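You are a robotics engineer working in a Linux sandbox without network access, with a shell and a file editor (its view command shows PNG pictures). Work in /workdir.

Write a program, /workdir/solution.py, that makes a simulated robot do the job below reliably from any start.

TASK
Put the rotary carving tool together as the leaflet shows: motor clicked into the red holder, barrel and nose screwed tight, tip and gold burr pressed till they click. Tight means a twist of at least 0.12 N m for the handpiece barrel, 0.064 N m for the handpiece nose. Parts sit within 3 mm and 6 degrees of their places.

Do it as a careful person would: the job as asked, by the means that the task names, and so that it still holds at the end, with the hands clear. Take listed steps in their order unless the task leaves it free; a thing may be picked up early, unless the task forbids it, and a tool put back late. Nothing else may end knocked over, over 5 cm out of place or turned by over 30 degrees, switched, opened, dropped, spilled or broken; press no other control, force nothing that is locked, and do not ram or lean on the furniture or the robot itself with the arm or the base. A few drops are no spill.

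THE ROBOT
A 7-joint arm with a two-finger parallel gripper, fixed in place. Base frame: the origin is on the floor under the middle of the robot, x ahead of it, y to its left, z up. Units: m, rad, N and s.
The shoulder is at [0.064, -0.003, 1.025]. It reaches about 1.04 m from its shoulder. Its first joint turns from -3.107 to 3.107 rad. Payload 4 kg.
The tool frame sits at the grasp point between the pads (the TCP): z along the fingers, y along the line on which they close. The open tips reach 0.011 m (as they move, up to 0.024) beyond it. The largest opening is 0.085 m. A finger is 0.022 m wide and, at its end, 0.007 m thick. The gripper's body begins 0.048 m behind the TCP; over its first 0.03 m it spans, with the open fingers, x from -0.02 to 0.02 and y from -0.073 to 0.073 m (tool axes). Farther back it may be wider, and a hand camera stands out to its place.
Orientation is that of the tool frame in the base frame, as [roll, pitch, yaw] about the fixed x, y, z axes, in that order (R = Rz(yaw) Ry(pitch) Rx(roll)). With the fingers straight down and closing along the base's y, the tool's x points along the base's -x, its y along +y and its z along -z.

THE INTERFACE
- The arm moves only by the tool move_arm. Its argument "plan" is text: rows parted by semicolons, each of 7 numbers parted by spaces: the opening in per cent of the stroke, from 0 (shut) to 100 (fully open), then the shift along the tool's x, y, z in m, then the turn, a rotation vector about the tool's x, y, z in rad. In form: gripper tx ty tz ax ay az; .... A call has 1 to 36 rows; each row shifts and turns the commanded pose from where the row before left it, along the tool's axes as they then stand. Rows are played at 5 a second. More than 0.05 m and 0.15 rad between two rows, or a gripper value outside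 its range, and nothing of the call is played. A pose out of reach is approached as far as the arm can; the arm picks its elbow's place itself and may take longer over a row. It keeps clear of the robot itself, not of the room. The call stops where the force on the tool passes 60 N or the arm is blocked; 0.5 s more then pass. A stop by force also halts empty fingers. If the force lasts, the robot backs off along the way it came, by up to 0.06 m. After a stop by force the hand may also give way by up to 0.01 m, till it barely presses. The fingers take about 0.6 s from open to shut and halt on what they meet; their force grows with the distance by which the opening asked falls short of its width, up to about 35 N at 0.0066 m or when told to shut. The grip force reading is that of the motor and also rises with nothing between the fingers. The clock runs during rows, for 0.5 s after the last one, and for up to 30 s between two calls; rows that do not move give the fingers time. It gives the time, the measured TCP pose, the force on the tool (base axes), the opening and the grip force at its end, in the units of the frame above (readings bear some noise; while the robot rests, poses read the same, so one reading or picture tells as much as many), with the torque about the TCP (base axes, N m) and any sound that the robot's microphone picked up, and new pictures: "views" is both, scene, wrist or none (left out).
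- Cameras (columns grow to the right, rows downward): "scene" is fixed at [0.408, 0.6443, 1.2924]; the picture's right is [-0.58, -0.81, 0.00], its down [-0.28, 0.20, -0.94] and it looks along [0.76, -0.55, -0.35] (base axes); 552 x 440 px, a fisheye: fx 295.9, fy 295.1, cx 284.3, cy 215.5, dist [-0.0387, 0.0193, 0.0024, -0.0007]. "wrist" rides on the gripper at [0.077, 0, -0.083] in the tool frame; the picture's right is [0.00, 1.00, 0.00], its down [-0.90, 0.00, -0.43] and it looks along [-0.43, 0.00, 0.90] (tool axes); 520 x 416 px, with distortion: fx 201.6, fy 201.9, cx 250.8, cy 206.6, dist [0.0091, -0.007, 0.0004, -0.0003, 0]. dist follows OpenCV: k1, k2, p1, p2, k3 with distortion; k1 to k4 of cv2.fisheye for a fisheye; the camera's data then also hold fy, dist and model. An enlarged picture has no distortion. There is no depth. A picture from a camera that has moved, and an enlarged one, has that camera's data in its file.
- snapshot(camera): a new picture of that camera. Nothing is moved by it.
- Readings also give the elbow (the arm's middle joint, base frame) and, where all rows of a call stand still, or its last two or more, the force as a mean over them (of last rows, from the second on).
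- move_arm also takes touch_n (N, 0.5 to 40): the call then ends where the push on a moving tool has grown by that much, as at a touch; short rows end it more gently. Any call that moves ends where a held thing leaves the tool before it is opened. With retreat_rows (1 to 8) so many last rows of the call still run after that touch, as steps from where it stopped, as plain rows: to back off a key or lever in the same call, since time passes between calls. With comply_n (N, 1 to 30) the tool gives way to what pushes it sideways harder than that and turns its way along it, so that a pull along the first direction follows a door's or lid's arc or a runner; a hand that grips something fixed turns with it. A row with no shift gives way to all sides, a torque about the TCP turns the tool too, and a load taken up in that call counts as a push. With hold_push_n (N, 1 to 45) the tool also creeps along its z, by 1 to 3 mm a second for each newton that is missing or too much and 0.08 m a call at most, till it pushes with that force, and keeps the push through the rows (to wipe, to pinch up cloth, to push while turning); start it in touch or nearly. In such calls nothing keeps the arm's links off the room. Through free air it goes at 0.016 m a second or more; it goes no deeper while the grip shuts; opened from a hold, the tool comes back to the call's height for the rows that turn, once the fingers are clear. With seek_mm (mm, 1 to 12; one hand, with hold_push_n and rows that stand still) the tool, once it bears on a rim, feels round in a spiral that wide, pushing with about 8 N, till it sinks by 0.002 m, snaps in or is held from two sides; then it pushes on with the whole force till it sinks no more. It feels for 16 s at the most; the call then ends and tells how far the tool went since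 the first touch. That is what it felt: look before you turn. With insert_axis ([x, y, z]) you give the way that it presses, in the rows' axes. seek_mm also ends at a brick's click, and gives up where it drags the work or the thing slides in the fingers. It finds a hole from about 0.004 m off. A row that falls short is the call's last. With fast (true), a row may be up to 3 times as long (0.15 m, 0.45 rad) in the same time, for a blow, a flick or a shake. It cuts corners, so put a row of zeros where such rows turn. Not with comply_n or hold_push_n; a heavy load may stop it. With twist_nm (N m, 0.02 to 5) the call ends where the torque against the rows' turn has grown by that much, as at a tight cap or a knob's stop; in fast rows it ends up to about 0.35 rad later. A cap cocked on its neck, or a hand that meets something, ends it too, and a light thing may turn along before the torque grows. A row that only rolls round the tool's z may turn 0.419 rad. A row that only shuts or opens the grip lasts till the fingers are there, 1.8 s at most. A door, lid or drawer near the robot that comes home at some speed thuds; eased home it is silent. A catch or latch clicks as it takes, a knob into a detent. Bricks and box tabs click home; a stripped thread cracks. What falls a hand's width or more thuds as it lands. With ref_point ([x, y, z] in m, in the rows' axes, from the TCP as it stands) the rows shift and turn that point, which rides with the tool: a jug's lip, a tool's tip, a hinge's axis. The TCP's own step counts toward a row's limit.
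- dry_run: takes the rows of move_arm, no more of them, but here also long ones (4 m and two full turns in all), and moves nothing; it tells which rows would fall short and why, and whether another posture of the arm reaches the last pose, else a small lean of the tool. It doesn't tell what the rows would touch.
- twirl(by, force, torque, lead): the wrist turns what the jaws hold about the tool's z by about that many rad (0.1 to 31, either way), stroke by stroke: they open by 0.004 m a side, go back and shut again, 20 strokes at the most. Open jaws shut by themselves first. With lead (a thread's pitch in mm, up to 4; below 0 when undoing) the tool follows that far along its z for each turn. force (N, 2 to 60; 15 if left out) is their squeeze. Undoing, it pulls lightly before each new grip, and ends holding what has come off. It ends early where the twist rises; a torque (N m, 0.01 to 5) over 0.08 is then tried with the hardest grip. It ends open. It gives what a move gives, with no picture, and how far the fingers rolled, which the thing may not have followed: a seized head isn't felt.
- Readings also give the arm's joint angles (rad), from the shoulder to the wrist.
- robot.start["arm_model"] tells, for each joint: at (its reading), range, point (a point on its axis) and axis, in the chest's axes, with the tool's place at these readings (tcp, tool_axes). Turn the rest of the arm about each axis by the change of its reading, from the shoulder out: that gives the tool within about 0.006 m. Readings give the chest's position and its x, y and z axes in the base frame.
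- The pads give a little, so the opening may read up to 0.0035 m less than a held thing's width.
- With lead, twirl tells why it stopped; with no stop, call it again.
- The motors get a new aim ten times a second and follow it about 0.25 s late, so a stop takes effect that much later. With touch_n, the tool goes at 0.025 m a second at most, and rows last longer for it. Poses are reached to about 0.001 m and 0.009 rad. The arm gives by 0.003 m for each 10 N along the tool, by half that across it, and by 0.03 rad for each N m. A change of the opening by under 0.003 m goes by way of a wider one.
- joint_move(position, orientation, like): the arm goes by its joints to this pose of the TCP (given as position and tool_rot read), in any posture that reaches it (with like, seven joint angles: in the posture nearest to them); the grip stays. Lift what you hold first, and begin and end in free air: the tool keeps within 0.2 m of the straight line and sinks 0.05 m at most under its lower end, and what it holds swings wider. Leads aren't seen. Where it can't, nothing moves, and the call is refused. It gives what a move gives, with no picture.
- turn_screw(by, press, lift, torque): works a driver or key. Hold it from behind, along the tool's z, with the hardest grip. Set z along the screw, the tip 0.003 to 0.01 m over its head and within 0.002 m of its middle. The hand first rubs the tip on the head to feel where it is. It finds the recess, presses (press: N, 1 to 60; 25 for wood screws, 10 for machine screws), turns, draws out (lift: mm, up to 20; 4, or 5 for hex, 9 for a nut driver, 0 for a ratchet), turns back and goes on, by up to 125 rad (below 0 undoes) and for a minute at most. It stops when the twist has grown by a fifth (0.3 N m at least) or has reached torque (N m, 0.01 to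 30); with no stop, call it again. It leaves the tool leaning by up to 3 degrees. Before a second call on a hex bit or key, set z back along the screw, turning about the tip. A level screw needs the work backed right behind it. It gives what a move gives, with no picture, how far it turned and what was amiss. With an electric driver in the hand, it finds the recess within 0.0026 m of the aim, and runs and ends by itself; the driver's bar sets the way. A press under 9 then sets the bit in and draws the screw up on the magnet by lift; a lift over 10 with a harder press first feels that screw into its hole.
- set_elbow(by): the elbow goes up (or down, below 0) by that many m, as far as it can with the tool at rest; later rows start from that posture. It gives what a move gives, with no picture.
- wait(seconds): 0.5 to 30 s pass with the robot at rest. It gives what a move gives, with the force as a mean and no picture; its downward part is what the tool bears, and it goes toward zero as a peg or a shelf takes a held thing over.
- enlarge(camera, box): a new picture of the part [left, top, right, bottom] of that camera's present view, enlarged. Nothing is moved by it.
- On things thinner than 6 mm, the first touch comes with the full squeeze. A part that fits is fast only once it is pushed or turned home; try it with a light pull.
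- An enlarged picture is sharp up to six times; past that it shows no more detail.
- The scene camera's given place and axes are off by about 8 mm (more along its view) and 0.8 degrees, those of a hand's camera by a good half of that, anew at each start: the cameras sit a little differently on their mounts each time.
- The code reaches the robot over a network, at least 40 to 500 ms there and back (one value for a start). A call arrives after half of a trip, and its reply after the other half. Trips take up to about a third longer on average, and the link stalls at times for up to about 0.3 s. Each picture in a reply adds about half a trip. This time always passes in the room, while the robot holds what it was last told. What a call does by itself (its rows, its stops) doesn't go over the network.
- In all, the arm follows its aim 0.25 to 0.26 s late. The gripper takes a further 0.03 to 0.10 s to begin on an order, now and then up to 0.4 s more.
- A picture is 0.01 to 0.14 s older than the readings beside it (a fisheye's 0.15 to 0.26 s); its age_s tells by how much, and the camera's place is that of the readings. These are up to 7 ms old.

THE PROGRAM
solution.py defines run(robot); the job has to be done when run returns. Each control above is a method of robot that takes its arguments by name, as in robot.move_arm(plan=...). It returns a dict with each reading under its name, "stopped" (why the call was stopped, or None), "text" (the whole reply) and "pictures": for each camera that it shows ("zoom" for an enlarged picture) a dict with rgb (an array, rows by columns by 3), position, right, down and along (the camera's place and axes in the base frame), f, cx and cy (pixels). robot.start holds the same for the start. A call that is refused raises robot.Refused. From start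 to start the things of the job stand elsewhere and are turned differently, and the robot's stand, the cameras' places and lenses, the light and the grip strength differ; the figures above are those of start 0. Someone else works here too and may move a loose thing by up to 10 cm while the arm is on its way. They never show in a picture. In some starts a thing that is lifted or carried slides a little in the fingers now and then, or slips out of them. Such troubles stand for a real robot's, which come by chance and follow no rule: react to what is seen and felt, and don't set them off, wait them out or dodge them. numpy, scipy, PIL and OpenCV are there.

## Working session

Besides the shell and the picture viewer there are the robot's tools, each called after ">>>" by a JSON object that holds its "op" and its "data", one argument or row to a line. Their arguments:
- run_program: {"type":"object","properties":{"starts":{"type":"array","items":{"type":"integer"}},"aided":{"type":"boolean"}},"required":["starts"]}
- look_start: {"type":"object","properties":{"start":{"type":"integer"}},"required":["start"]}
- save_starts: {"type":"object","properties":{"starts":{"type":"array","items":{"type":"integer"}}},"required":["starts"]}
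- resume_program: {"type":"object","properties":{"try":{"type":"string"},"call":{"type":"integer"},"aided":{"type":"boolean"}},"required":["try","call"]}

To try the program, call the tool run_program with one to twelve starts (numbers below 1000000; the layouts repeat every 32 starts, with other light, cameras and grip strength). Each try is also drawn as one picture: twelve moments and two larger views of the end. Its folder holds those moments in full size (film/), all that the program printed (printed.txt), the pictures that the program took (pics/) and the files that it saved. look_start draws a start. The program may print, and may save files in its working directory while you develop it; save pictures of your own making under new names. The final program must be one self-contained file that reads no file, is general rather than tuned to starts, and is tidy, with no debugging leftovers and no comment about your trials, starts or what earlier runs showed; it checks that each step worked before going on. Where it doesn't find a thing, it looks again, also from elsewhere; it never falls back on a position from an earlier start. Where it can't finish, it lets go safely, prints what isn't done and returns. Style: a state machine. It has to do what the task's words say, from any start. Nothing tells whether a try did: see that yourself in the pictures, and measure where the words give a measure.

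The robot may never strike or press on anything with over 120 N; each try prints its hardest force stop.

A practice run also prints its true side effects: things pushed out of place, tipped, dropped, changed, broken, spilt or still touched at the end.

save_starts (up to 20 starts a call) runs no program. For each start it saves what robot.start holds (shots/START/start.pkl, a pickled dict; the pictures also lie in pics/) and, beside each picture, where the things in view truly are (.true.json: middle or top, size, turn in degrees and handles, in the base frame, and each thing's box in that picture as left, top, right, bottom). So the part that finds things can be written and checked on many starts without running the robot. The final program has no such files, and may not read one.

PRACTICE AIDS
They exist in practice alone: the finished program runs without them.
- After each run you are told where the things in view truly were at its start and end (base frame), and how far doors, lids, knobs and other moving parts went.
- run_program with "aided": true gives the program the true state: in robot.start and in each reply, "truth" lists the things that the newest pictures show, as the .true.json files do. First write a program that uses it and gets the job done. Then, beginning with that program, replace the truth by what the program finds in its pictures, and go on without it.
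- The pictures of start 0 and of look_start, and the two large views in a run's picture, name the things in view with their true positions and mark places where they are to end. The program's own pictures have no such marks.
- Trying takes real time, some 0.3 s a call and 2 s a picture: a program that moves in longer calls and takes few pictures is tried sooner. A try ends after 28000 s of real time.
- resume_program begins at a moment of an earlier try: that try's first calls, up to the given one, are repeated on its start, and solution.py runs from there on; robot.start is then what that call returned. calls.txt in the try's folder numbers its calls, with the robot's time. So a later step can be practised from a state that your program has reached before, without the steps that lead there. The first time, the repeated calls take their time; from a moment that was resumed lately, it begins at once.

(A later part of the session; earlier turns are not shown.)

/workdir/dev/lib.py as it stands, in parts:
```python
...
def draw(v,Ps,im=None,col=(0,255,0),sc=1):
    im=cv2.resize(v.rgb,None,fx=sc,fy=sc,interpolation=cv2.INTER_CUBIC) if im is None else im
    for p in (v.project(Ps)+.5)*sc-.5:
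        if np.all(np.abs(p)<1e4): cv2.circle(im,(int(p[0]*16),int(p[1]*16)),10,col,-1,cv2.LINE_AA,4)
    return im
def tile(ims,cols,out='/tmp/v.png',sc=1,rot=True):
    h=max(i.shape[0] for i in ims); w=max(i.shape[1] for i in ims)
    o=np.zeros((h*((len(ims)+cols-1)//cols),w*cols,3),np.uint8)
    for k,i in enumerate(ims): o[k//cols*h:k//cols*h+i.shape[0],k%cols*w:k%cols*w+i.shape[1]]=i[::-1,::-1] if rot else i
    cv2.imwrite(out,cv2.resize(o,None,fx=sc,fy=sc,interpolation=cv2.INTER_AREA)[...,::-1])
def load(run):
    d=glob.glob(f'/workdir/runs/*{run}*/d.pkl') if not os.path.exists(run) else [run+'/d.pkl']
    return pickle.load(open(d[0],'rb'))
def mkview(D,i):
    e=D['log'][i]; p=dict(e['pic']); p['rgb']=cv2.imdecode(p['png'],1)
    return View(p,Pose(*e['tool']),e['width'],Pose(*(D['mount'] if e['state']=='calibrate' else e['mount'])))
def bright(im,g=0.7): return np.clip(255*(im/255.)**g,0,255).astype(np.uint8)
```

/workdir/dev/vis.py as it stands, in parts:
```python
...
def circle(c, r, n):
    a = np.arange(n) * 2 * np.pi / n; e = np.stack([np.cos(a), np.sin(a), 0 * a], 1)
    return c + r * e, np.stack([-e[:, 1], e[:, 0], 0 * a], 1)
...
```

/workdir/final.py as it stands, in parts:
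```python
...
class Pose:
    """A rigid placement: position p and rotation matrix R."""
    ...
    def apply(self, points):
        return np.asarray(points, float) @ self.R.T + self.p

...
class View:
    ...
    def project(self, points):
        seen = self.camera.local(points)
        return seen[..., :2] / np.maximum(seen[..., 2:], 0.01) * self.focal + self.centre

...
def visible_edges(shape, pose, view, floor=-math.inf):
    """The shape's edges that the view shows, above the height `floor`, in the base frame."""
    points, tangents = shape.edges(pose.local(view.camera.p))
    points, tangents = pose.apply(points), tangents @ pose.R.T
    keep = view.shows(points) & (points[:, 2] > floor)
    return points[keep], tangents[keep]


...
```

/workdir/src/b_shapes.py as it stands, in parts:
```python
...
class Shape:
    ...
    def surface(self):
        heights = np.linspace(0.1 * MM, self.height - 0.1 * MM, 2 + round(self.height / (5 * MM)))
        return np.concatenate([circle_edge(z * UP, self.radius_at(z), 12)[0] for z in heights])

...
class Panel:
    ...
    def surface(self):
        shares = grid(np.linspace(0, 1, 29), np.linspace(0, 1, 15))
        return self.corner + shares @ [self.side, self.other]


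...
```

View /tmp/v.png

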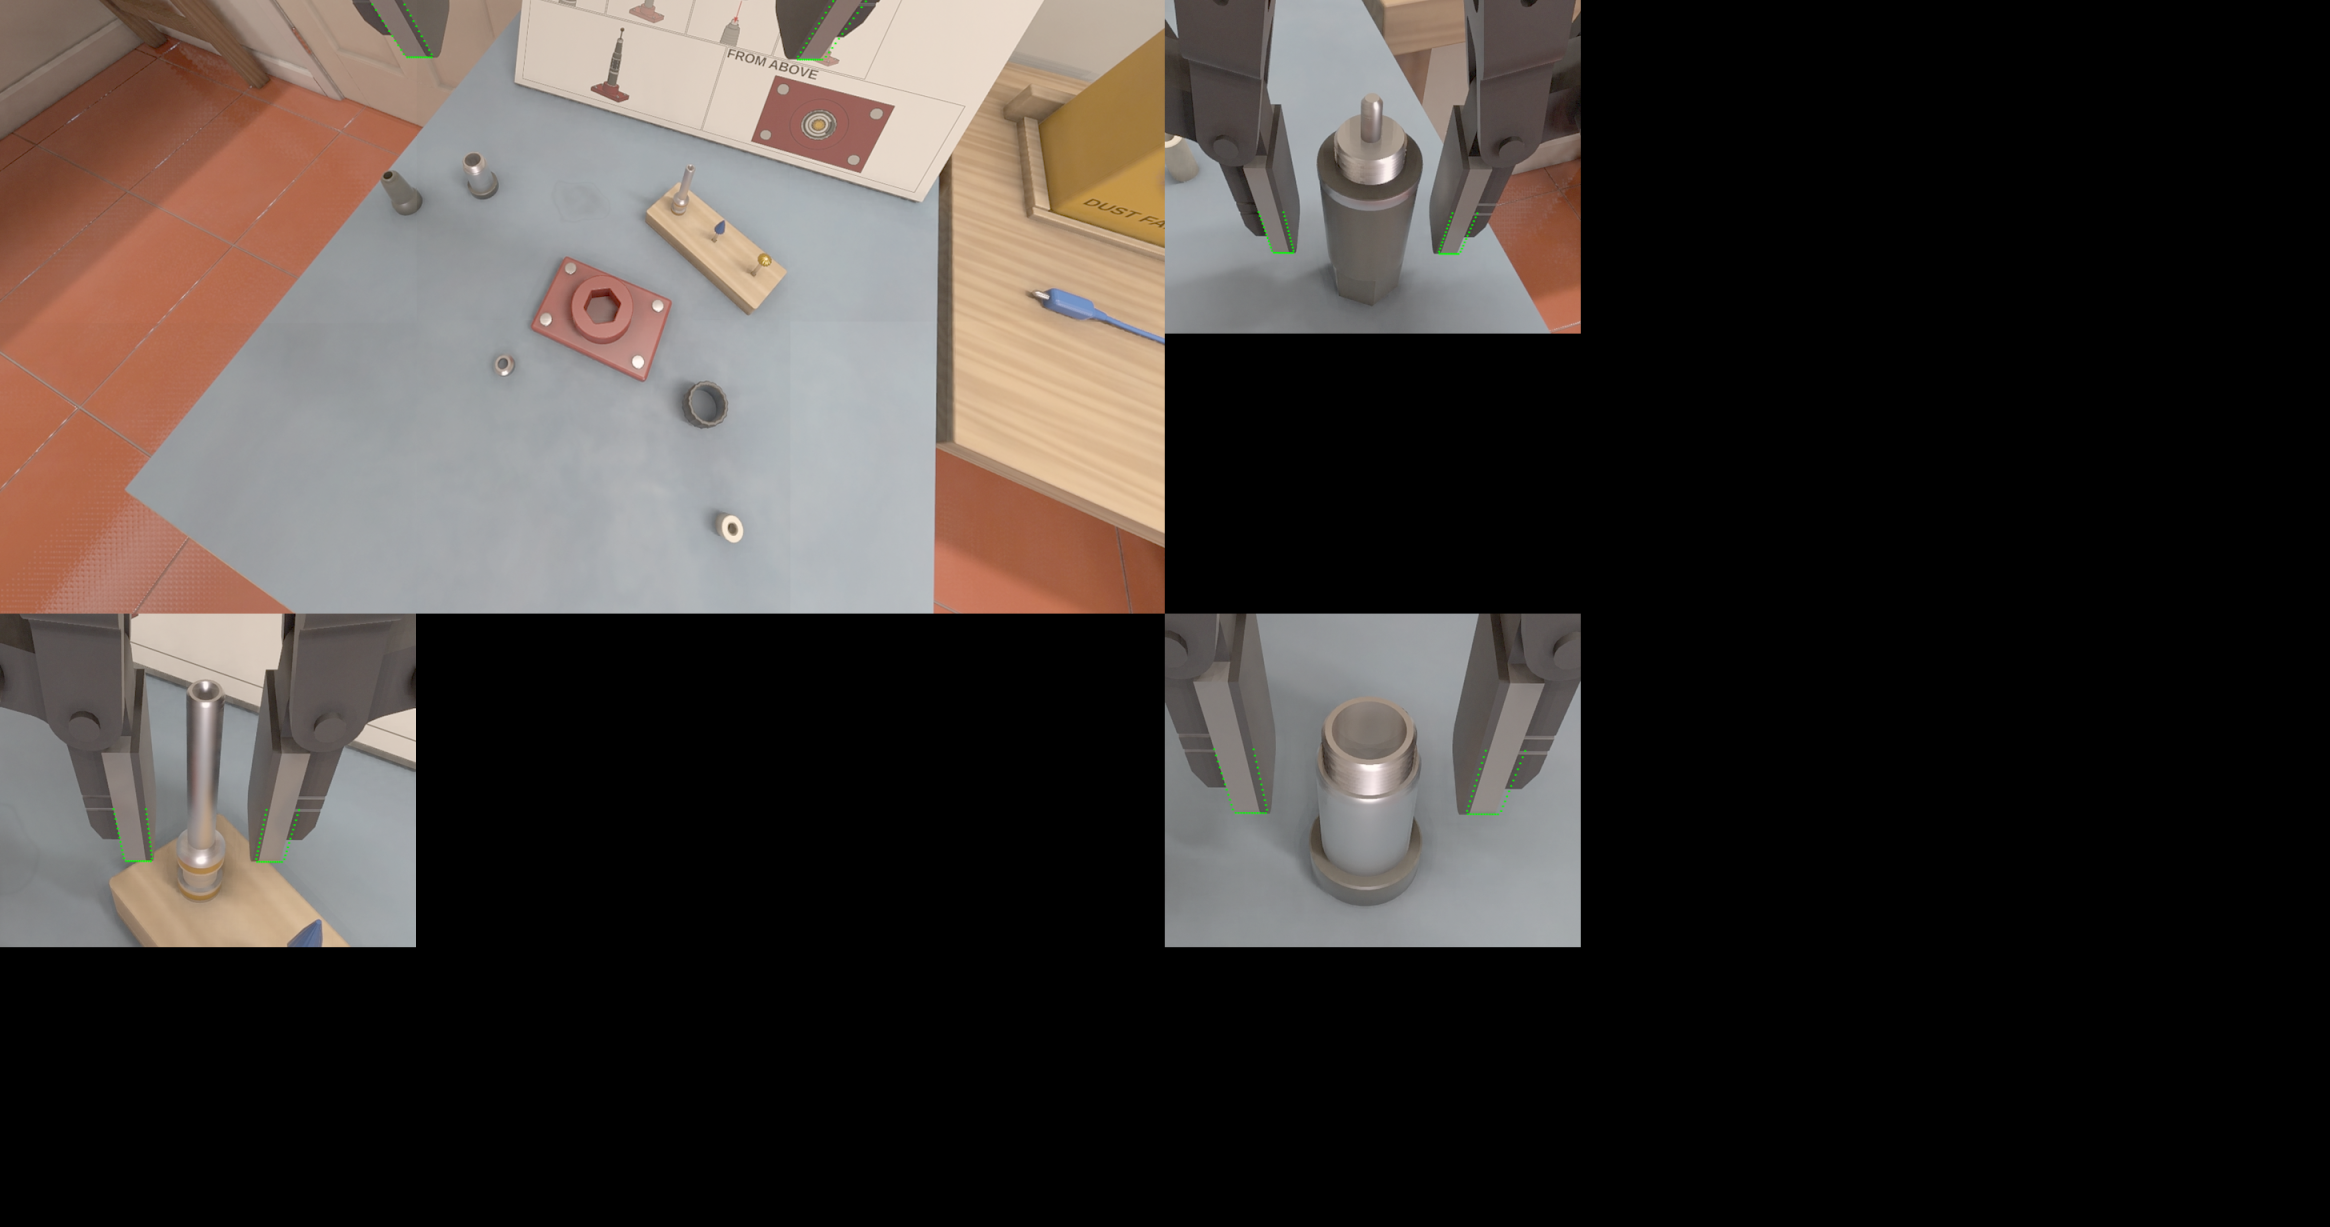

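```bash
cd /workdir && cat > dev/crops.py <<'E'
exec(open('/workdir/dev/lib.py').read())
# crops.py part states runs...
part,states,cols,sc=sys.argv[1],sys.argv[2].split(','),int(sys.argv[3]),float(sys.argv[4]); ims=[]
for r in sys.argv[5:]:
    D=load(r)
    for st in states:
        over=st.endswith('+'); st=st.rstrip('+')
        ids=[i for i,e in enumerate(D['log']) if e['part']==part and e['state']==st and e['fits']]
        if not ids: continue
        i=ids[-1]; v=mkview(D,i); n,p,R,fl=D['log'][i]['fits'][-1]; sh=globals()[n]; q=Pose(p,R)
        im=cv2.resize(bright(v.rgb,.6),None,fx=sc,fy=sc,interpolation=cv2.INTER_CUBIC)
        if over: draw(v,visible_edges(sh,q,v,fl)[0],im,sc=sc)
        uv=v.project(q.apply(sh.surface()))*sc; lo=np.maximum(uv.min(0)-20,0).astype(int); hi=(uv.max(0)+20).astype(int)
        ims.append(im[lo[1]:hi[1],lo[0]:hi[0]])
tile(ims,cols)
E
python3 dev/crops.py motor grasp,grasp+ 6 2 020_start1/ 020_start2 020_start3 020_start4 020_start5 020_start14 2>&1 | tail -3 || true; sed -i "s#d=glob.glob(f'/workdir/runs/\*{run}\*/d.pkl') if not os.path.exists(run) else \[run+'/d.pkl'\]#d=[run+'/d.pkl'] if os.path.exists(run) else glob.glob(f'/workdir/runs/{run}/d.pkl') or glob.glob(f'/workdir/runs/{run}*/d.pkl')#" dev/lib.py; python3 dev/crops.py motor grasp,grasp+ 6 2 020_start1 020_start2 020_start3 020_start4 020_start5 020_start14; grep -h -A2 "^GRASP motor" runs/020*/log.txt | grep fit | cut -c60-200;  grep -h -A2 "^INSERT motor" runs/020*/log.txt | grep play | cut -c1-200
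```

```text
    D=load(r)
  File "<string>", line 18, in load
IndexError: list index out of range
lt [-0.  0.] rel holder [-167.79 -187.13   -0.  ] score 0.44 | true err [ 0.12  0.01 -0.77] tilt 0 dyaw 1.3
lt [ 0. -0.] rel holder [174.69  23.99  -0.  ] score 0.37 | true err [ 0.42 -0.19  1.06] tilt 0 dyaw -0.6
[-0. -0.] rel holder [-90.76  54.98  -0.  ] score 0.39 | true err [0.19 0.36 0.53] tilt 0 dyaw 1.5
lt [-0.  0.] rel holder [-114.14 -104.9    -0.  ] score 0.36 | true err [-0.16  0.25  1.31] tilt 0 dyaw 1.1
lt [-0. -0.] rel holder [-121.53  179.41   -0.  ] score 0.43 | true err [ 0.33 -0.31  0.89] tilt 0 dyaw 2.5
lt [-0.  0.] rel holder [-10.31  92.88  -0.  ] score 0.40 | true err [-0.33  0.11 -0.07] tilt 0 dyaw 2.1
lt [-0. -0.] rel holder [-131.35   86.47   -0.  ] score 0.28 | true err [-0.27  0.34  0.8 ] tilt 0 dyaw -0.6
[-0.  0.] rel holder [-160.65  159.4    -0.  ] score 0.38 | true err [ 0.2  -0.43  0.61] tilt 0 dyaw 0.0
      play 12 {'hold_push_n': 6} went [  1.    0.3 -18.7] F [ 2.09  0.29 -0.33] w 0.0277 foot [1.02 0.59 4.98]  
      play 12 {'hold_push_n': 6} went [  0.8  -0.1 -22. ] F [ 2.   -0.55 -0.52] w 0.0273 foot [ 1.35 -0.08  2.01]  
      play 12 {'hold_push_n': 6} went [-0.2  0.  -3.4] F [-1.73 -0.09  4.34] w 0.0273 foot [-0.5   0.01 21.1 ]  
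      play 11 {'hold_push_n': 6} went [0. 0. 0.] F [-1.9  -0.19  5.06] w 0.0273 foot [-0.5   0.01 21.1 ]  
      play 12 {'hold_push_n': 6} went [ -0.3  -0.1 -11.8] F [-0.64 -0.17  1.8 ] w 0.0273 foot [-0.5  -0.15 12.7 ]  
      play 8 {'hold_push_n': 6} went [ 0.2 -0.1 -3.5] F [-0.21 -0.22  3.37] w 0.0273 foot [-0.3  -0.25  9.2 ]  
      play 12 {'hold_push_n': 6} went [  0.    0.1 -23.4] F [-0.34  0.31  0.37] w 0.0274 foot [0.38 0.12 0.18]  heard: snap
      play 12 {'hold_push_n': 6} went [  1.1   0.2 -23.7] F [0.05 0.2  0.26] w 0.0273 foot [ 0.92  0.14 -0.02]  heard: snap
      play 12 {'hold_push_n': 6} went [  0.2  -0.2 -17. ] F [ 1.64 -0.94  0.71] w 0.0271 foot [ 0.62 -0.18  7.38]  
      play 7 {'hold_push_n': 6} went [ 0.  0. -6.] F [ 1.99 -1.45  2.29] w 0.0271 foot [ 0.62 -0.18  1.38]  
      play 12 {'hold_push_n': 6} went [ -0.5   0.5 -23. ] F [-0.65  0.78  0.53] w 0.0277 foot [-0.34  0.72  0.97]  
      play 12 {'hold_push_n': 6} went [  0.5   0.  -24.2] F [-0.44 -0.37  0.52] w 0.0272 foot [ 0.7  -0.39 -0.03]  heard: snap
```

View /tmp/v.png

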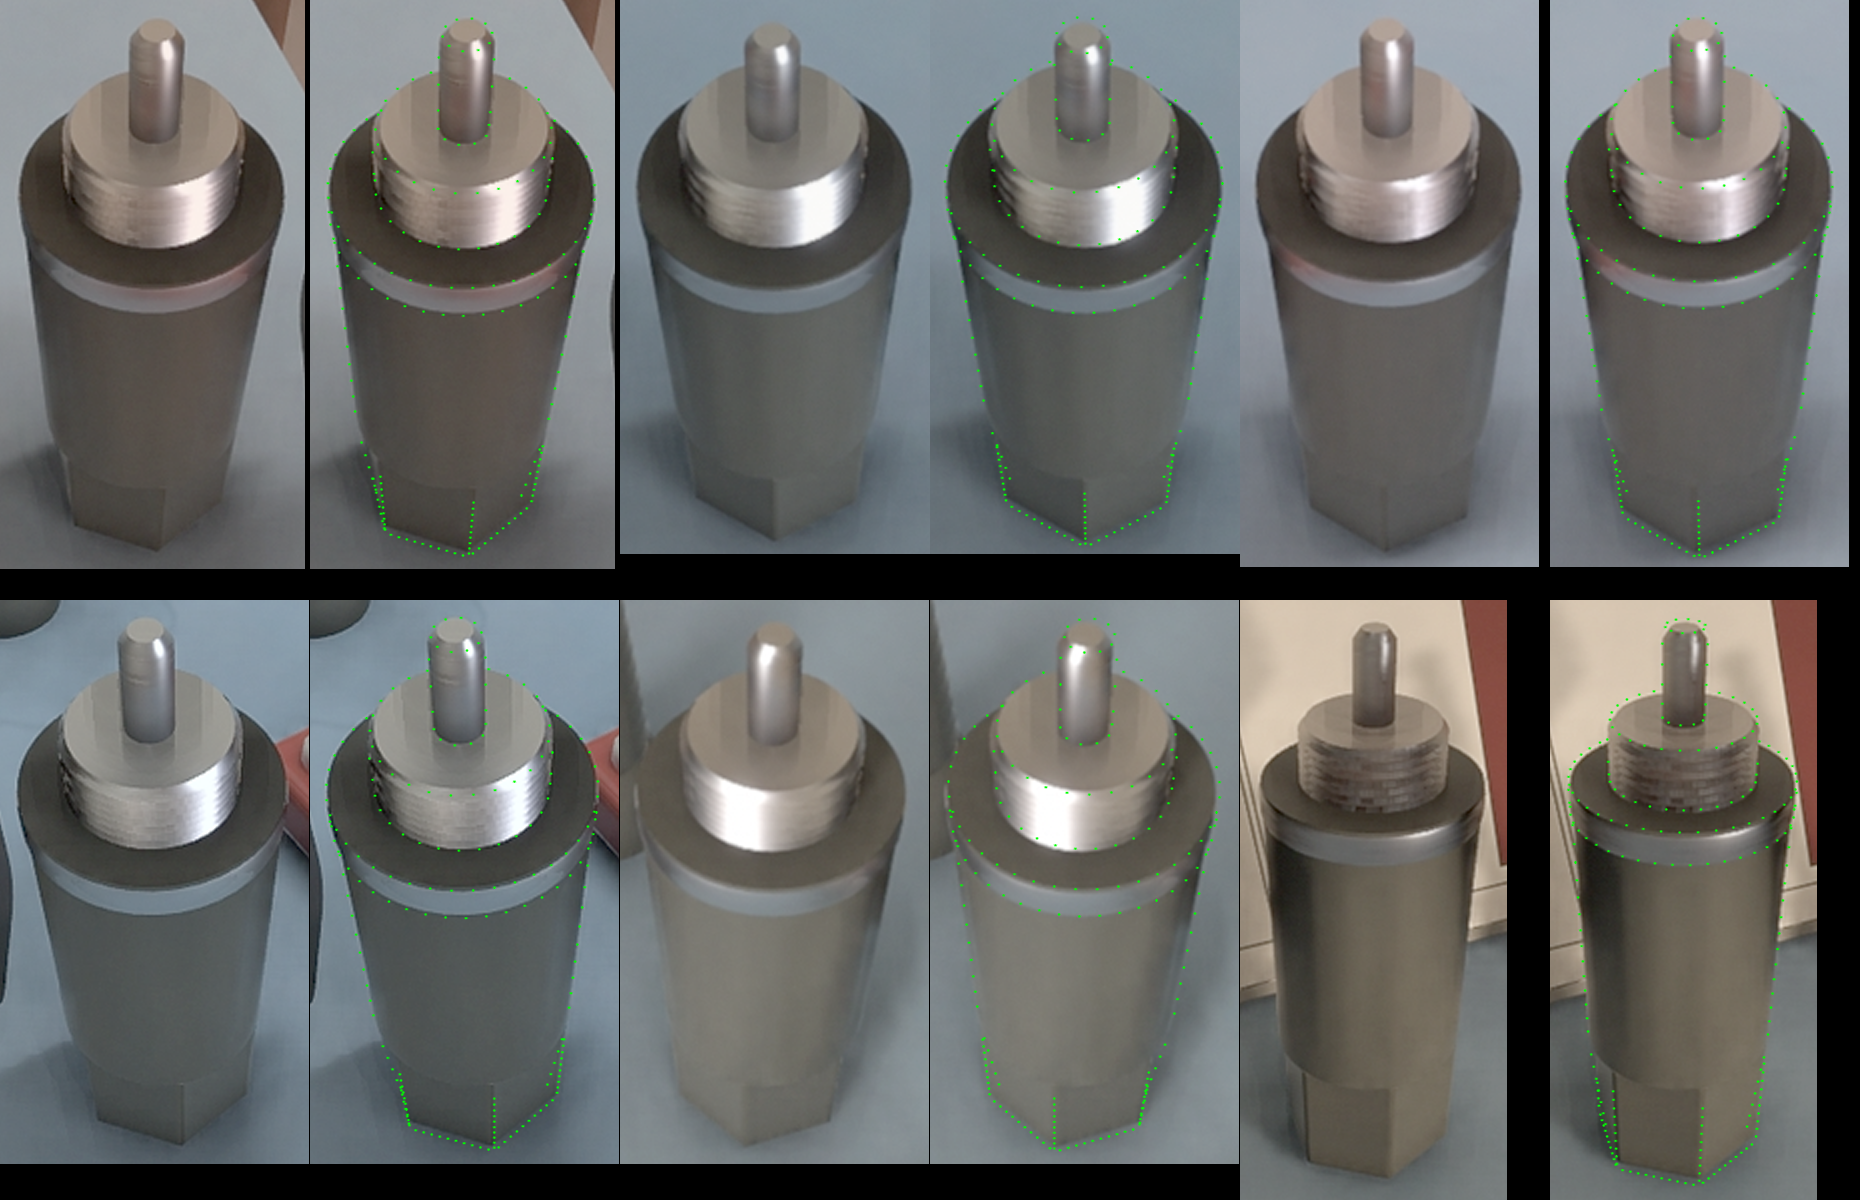

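```bash
cd /workdir && cat > dev/crops2.py <<'E'
exec(open('/workdir/dev/lib.py').read())
ims=[]; DD=[load(r) for r in sys.argv[3:]]
for part in sys.argv[1].split(','):
  for D in DD:
    for st in sys.argv[2].split(','):
        over=st.endswith('+'); st=st.rstrip('+')
        ids=[i for i,e in enumerate(D['log']) if e['part']==part and e['state']==st and e['fits']]
        if not ids: continue
        i=ids[-1]; v=mkview(D,i); n,p,R,fl=D['log'][i]['fits'][-1]; sh=globals()[n]; q=Pose(p,R)
        uv=v.project(q.apply(sh.surface())); sc=min(400/np.ptp(uv[:,1]),290/np.ptp(uv[:,0])); uv*=sc
        im=cv2.resize(bright(v.rgb,.6),None,fx=sc,fy=sc,interpolation=cv2.INTER_CUBIC)
        if over:
            for p in (v.project(visible_edges(sh,q,v,fl)[0])+.5)*sc-.5: cv2.circle(im,(int(p[0]*16),int(p[1]*16)),20,(0,255,0),-1,cv2.LINE_AA,4)
        lo=np.maximum(uv.min(0)-15,0).astype(int); hi=(uv.max(0)+15).astype(int)
        ims.append(im[lo[1]:hi[1],lo[0]:hi[0]])
tile(ims,6)
E
python3 dev/crops2.py "barrel,lock ring,nose,tip" grasp,grasp+,align 020_start3 020_start14
```

```text
(no output)
```

View /tmp/v.png

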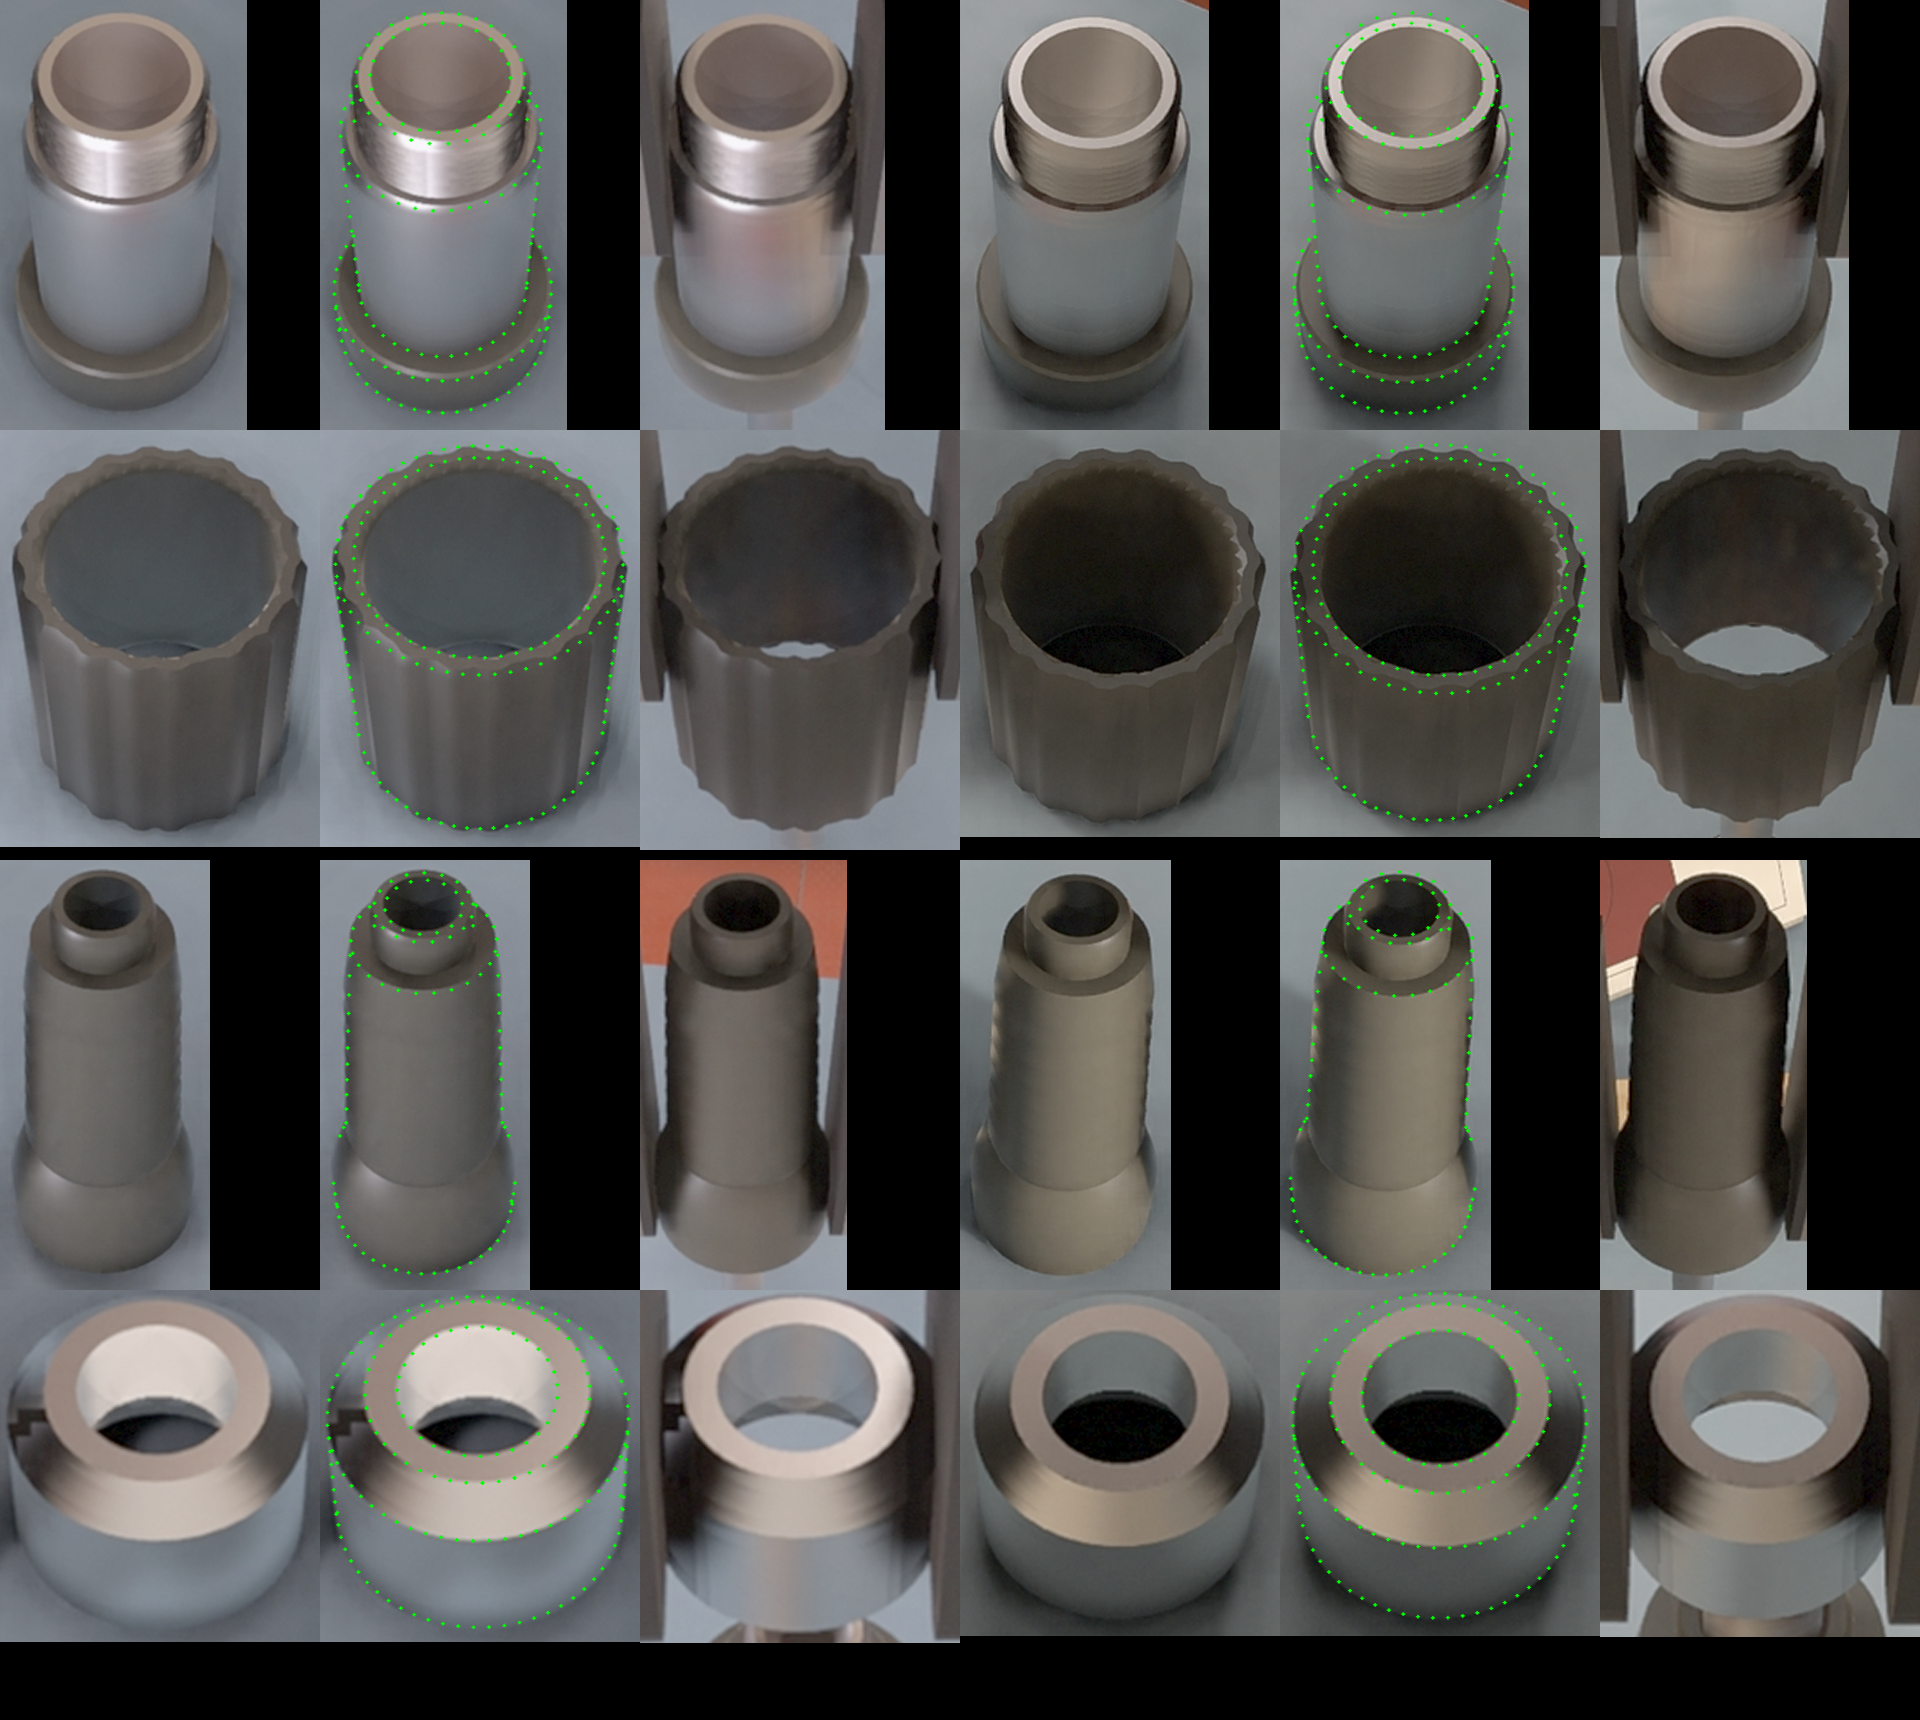

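```bash
cd /workdir && ls -la . src dev runs | head -120 && wc -l src/* dev/*
```

```text
.:
total 148
drwxr-xr-x  8 agent agent  4096 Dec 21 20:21 .
drwxr-xr-x 22 root  root   4096 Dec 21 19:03 ..
drwxr-xr-x  2 agent agent  4096 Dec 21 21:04 dev
-rw-r--r--  1 agent agent 55433 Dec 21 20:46 final.py
drwxr-xr-x  2 agent agent  4096 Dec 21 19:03 pics
drwxr-xr-x 30 agent agent  4096 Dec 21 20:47 runs
drwxr-xr-x 34 agent agent  4096 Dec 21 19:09 shots
-rw-r--r--  1 agent agent 60320 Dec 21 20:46 solution.py
drwxr-xr-x  2 agent agent  4096 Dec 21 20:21 src
drwxr-xr-x  3 agent agent  4096 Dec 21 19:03 start0

dev:
total 144
drwxr-xr-x 2 agent agent 4096 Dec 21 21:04 .
drwxr-xr-x 8 agent agent 4096 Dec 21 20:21 ..
-rw-r--r-- 1 agent agent  770 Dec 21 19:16 ba0.py
-rw-r--r-- 1 agent agent 2263 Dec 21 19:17 ba1.py
-rw-r--r-- 1 agent agent 3233 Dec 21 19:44 base.py
-rw-r--r-- 1 agent agent  264 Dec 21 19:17 cal0_cam.npy
-rw-r--r-- 1 agent agent  264 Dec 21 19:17 cal0_read.npy
-rw-r--r-- 1 agent agent 2323 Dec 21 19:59 collect.py
-rw-r--r-- 1 agent agent  837 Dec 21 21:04 crops.py
-rw-r--r-- 1 agent agent  938 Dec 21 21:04 crops2.py
-rw-r--r-- 1 agent agent  448 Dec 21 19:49 e1.py
-rw-r--r-- 1 agent agent  414 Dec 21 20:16 e2.py
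-rw-r--r-- 1 agent agent 4887 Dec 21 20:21 hook.py
-rw-r--r-- 1 agent agent 1540 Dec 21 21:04 lib.py
-rw-r--r-- 1 agent agent  425 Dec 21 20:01 look1.py
-rw-r--r-- 1 agent agent  202 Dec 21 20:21 mk.sh
-rw-r--r-- 1 agent agent  537 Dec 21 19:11 mont.py
-rw-r--r-- 1 agent agent  230 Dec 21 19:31 pr.sh
-rw-r--r-- 1 agent agent 1358 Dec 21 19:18 prof.py
-rw-r--r-- 1 agent agent 2303 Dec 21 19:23 prof2.py
-rw-r--r-- 1 agent agent 1597 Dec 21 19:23 prof3.py
-rw-r--r-- 1 agent agent  453 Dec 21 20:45 show.py
-rw-r--r-- 1 agent agent 1197 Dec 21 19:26 t1.py
-rw-r--r-- 1 agent agent 1179 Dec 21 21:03 t10.py
-rw-r--r-- 1 agent agent  924 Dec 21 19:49 t2.py
-rw-r--r-- 1 agent agent  956 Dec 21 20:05 t3.py
-rw-r--r-- 1 agent agent 1185 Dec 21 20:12 t4.py
-rw-r--r-- 1 agent agent 1551 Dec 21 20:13 t5.py
-rw-r--r-- 1 agent agent  444 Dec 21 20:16 t6.py
-rw-r--r-- 1 agent agent  659 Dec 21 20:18 t7.py
-rw-r--r-- 1 agent agent  432 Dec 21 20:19 t8.py
-rw-r--r-- 1 agent agent 1036 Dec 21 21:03 t9.py
-rw-r--r-- 1 agent agent 4614 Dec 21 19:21 vis.py
-rw-r--r-- 1 agent agent 1882 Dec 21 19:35 x.py

runs:
total 120
drwxr-xr-x 30 agent agent 4096 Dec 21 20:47 .
drwxr-xr-x  8 agent agent 4096 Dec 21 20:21 ..
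drwxr-xr-x  3 agent agent 4096 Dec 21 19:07 002_start1
drwxr-xr-x  4 agent agent 4096 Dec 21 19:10 004_start0
drwxr-xr-x  4 agent agent 4096 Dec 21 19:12 005_start0
drwxr-xr-x  4 agent agent 4096 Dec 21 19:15 006_start0
drwxr-xr-x  4 agent agent 4096 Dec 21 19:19 007_start0
drwxr-xr-x  4 agent agent 4096 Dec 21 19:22 008_start0
drwxr-xr-x  4 agent agent 4096 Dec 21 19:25 009_start0
drwxr-xr-x  4 agent agent 4096 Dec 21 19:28 010_start0
drwxr-xr-x  4 agent agent 4096 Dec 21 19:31 011_start0
drwxr-xr-x  4 agent agent 4096 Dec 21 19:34 012_start0
drwxr-xr-x  4 agent agent 4096 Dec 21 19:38 013_start0
drwxr-xr-x  4 agent agent 4096 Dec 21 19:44 014_start0
drwxr-xr-x  4 agent agent 4096 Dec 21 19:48 015_start0
drwxr-xr-x  4 agent agent 4096 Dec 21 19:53 016_start0
drwxr-xr-x  4 agent agent 4096 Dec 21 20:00 017_start1
drwxr-xr-x  4 agent agent 4096 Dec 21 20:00 017_start14
drwxr-xr-x  4 agent agent 4096 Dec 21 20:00 017_start17
drwxr-xr-x  4 agent agent 4096 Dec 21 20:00 017_start8
drwxr-xr-x  4 agent agent 4096 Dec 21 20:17 018_start0
drwxr-xr-x  4 agent agent 4096 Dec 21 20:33 019_start0
drwxr-xr-x  4 agent agent 4096 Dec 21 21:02 020_start1
drwxr-xr-x  4 agent agent 4096 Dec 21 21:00 020_start14
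drwxr-xr-x  4 agent agent 4096 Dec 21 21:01 020_start17
drwxr-xr-x  4 agent agent 4096 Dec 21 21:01 020_start2
drwxr-xr-x  4 agent agent 4096 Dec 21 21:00 020_start3
drwxr-xr-x  4 agent agent 4096 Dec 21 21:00 020_start4
drwxr-xr-x  4 agent agent 4096 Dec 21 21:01 020_start5
drwxr-xr-x  4 agent agent 4096 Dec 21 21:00 020_start6

src:
total 80
drwxr-xr-x 2 agent agent  4096 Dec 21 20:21 .
drwxr-xr-x 8 agent agent  4096 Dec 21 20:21 ..
-rw-r--r-- 1 agent agent  2987 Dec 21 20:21 a_geom.py
-rw-r--r-- 1 agent agent 11234 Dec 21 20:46 b_shapes.py
-rw-r--r-- 1 agent agent  9085 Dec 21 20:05 c_view.py
-rw-r--r-- 1 agent agent  5385 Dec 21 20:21 d_arm.py
-rw-r--r-- 1 agent agent  3163 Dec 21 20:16 e_eye.py
-rw-r--r-- 1 agent agent  5113 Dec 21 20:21 f_find.py
-rw-r--r-- 1 agent agent  5488 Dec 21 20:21 g_scene.py
-rw-r--r-- 1 agent agent 12978 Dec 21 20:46 h_job.py
  106 src/a_geom.py
  241 src/b_shapes.py
  179 src/c_view.py
  116 src/d_arm.py
   59 src/e_eye.py
  105 src/f_find.py
  116 src/g_scene.py
  291 src/h_job.py
   18 dev/ba0.py
   52 dev/ba1.py
   62 dev/base.py
    2 dev/cal0_cam.npy
    1 dev/cal0_read.npy
   37 dev/collect.py
   15 dev/crops.py
   16 dev/crops2.py
    8 dev/e1.py
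   10 dev/e2.py
   75 dev/hook.py
   22 dev/lib.py
   10 dev/look1.py
    1 dev/mk.sh
   10 dev/mont.py
    1 dev/pr.sh
   19 dev/prof.py
   35 dev/prof2.py
   24 dev/prof3.py
    8 dev/show.py
   21 dev/t1.py
   20 dev/t10.py
   12 dev/t2.py
   16 dev/t3.py
   16 dev/t4.py
   24 dev/t5.py
    9 dev/t6.py
   12 dev/t7.py
    7 dev/t8.py
   16 dev/t9.py
   75 dev/vis.py
   31 dev/x.py
 1898 total
```

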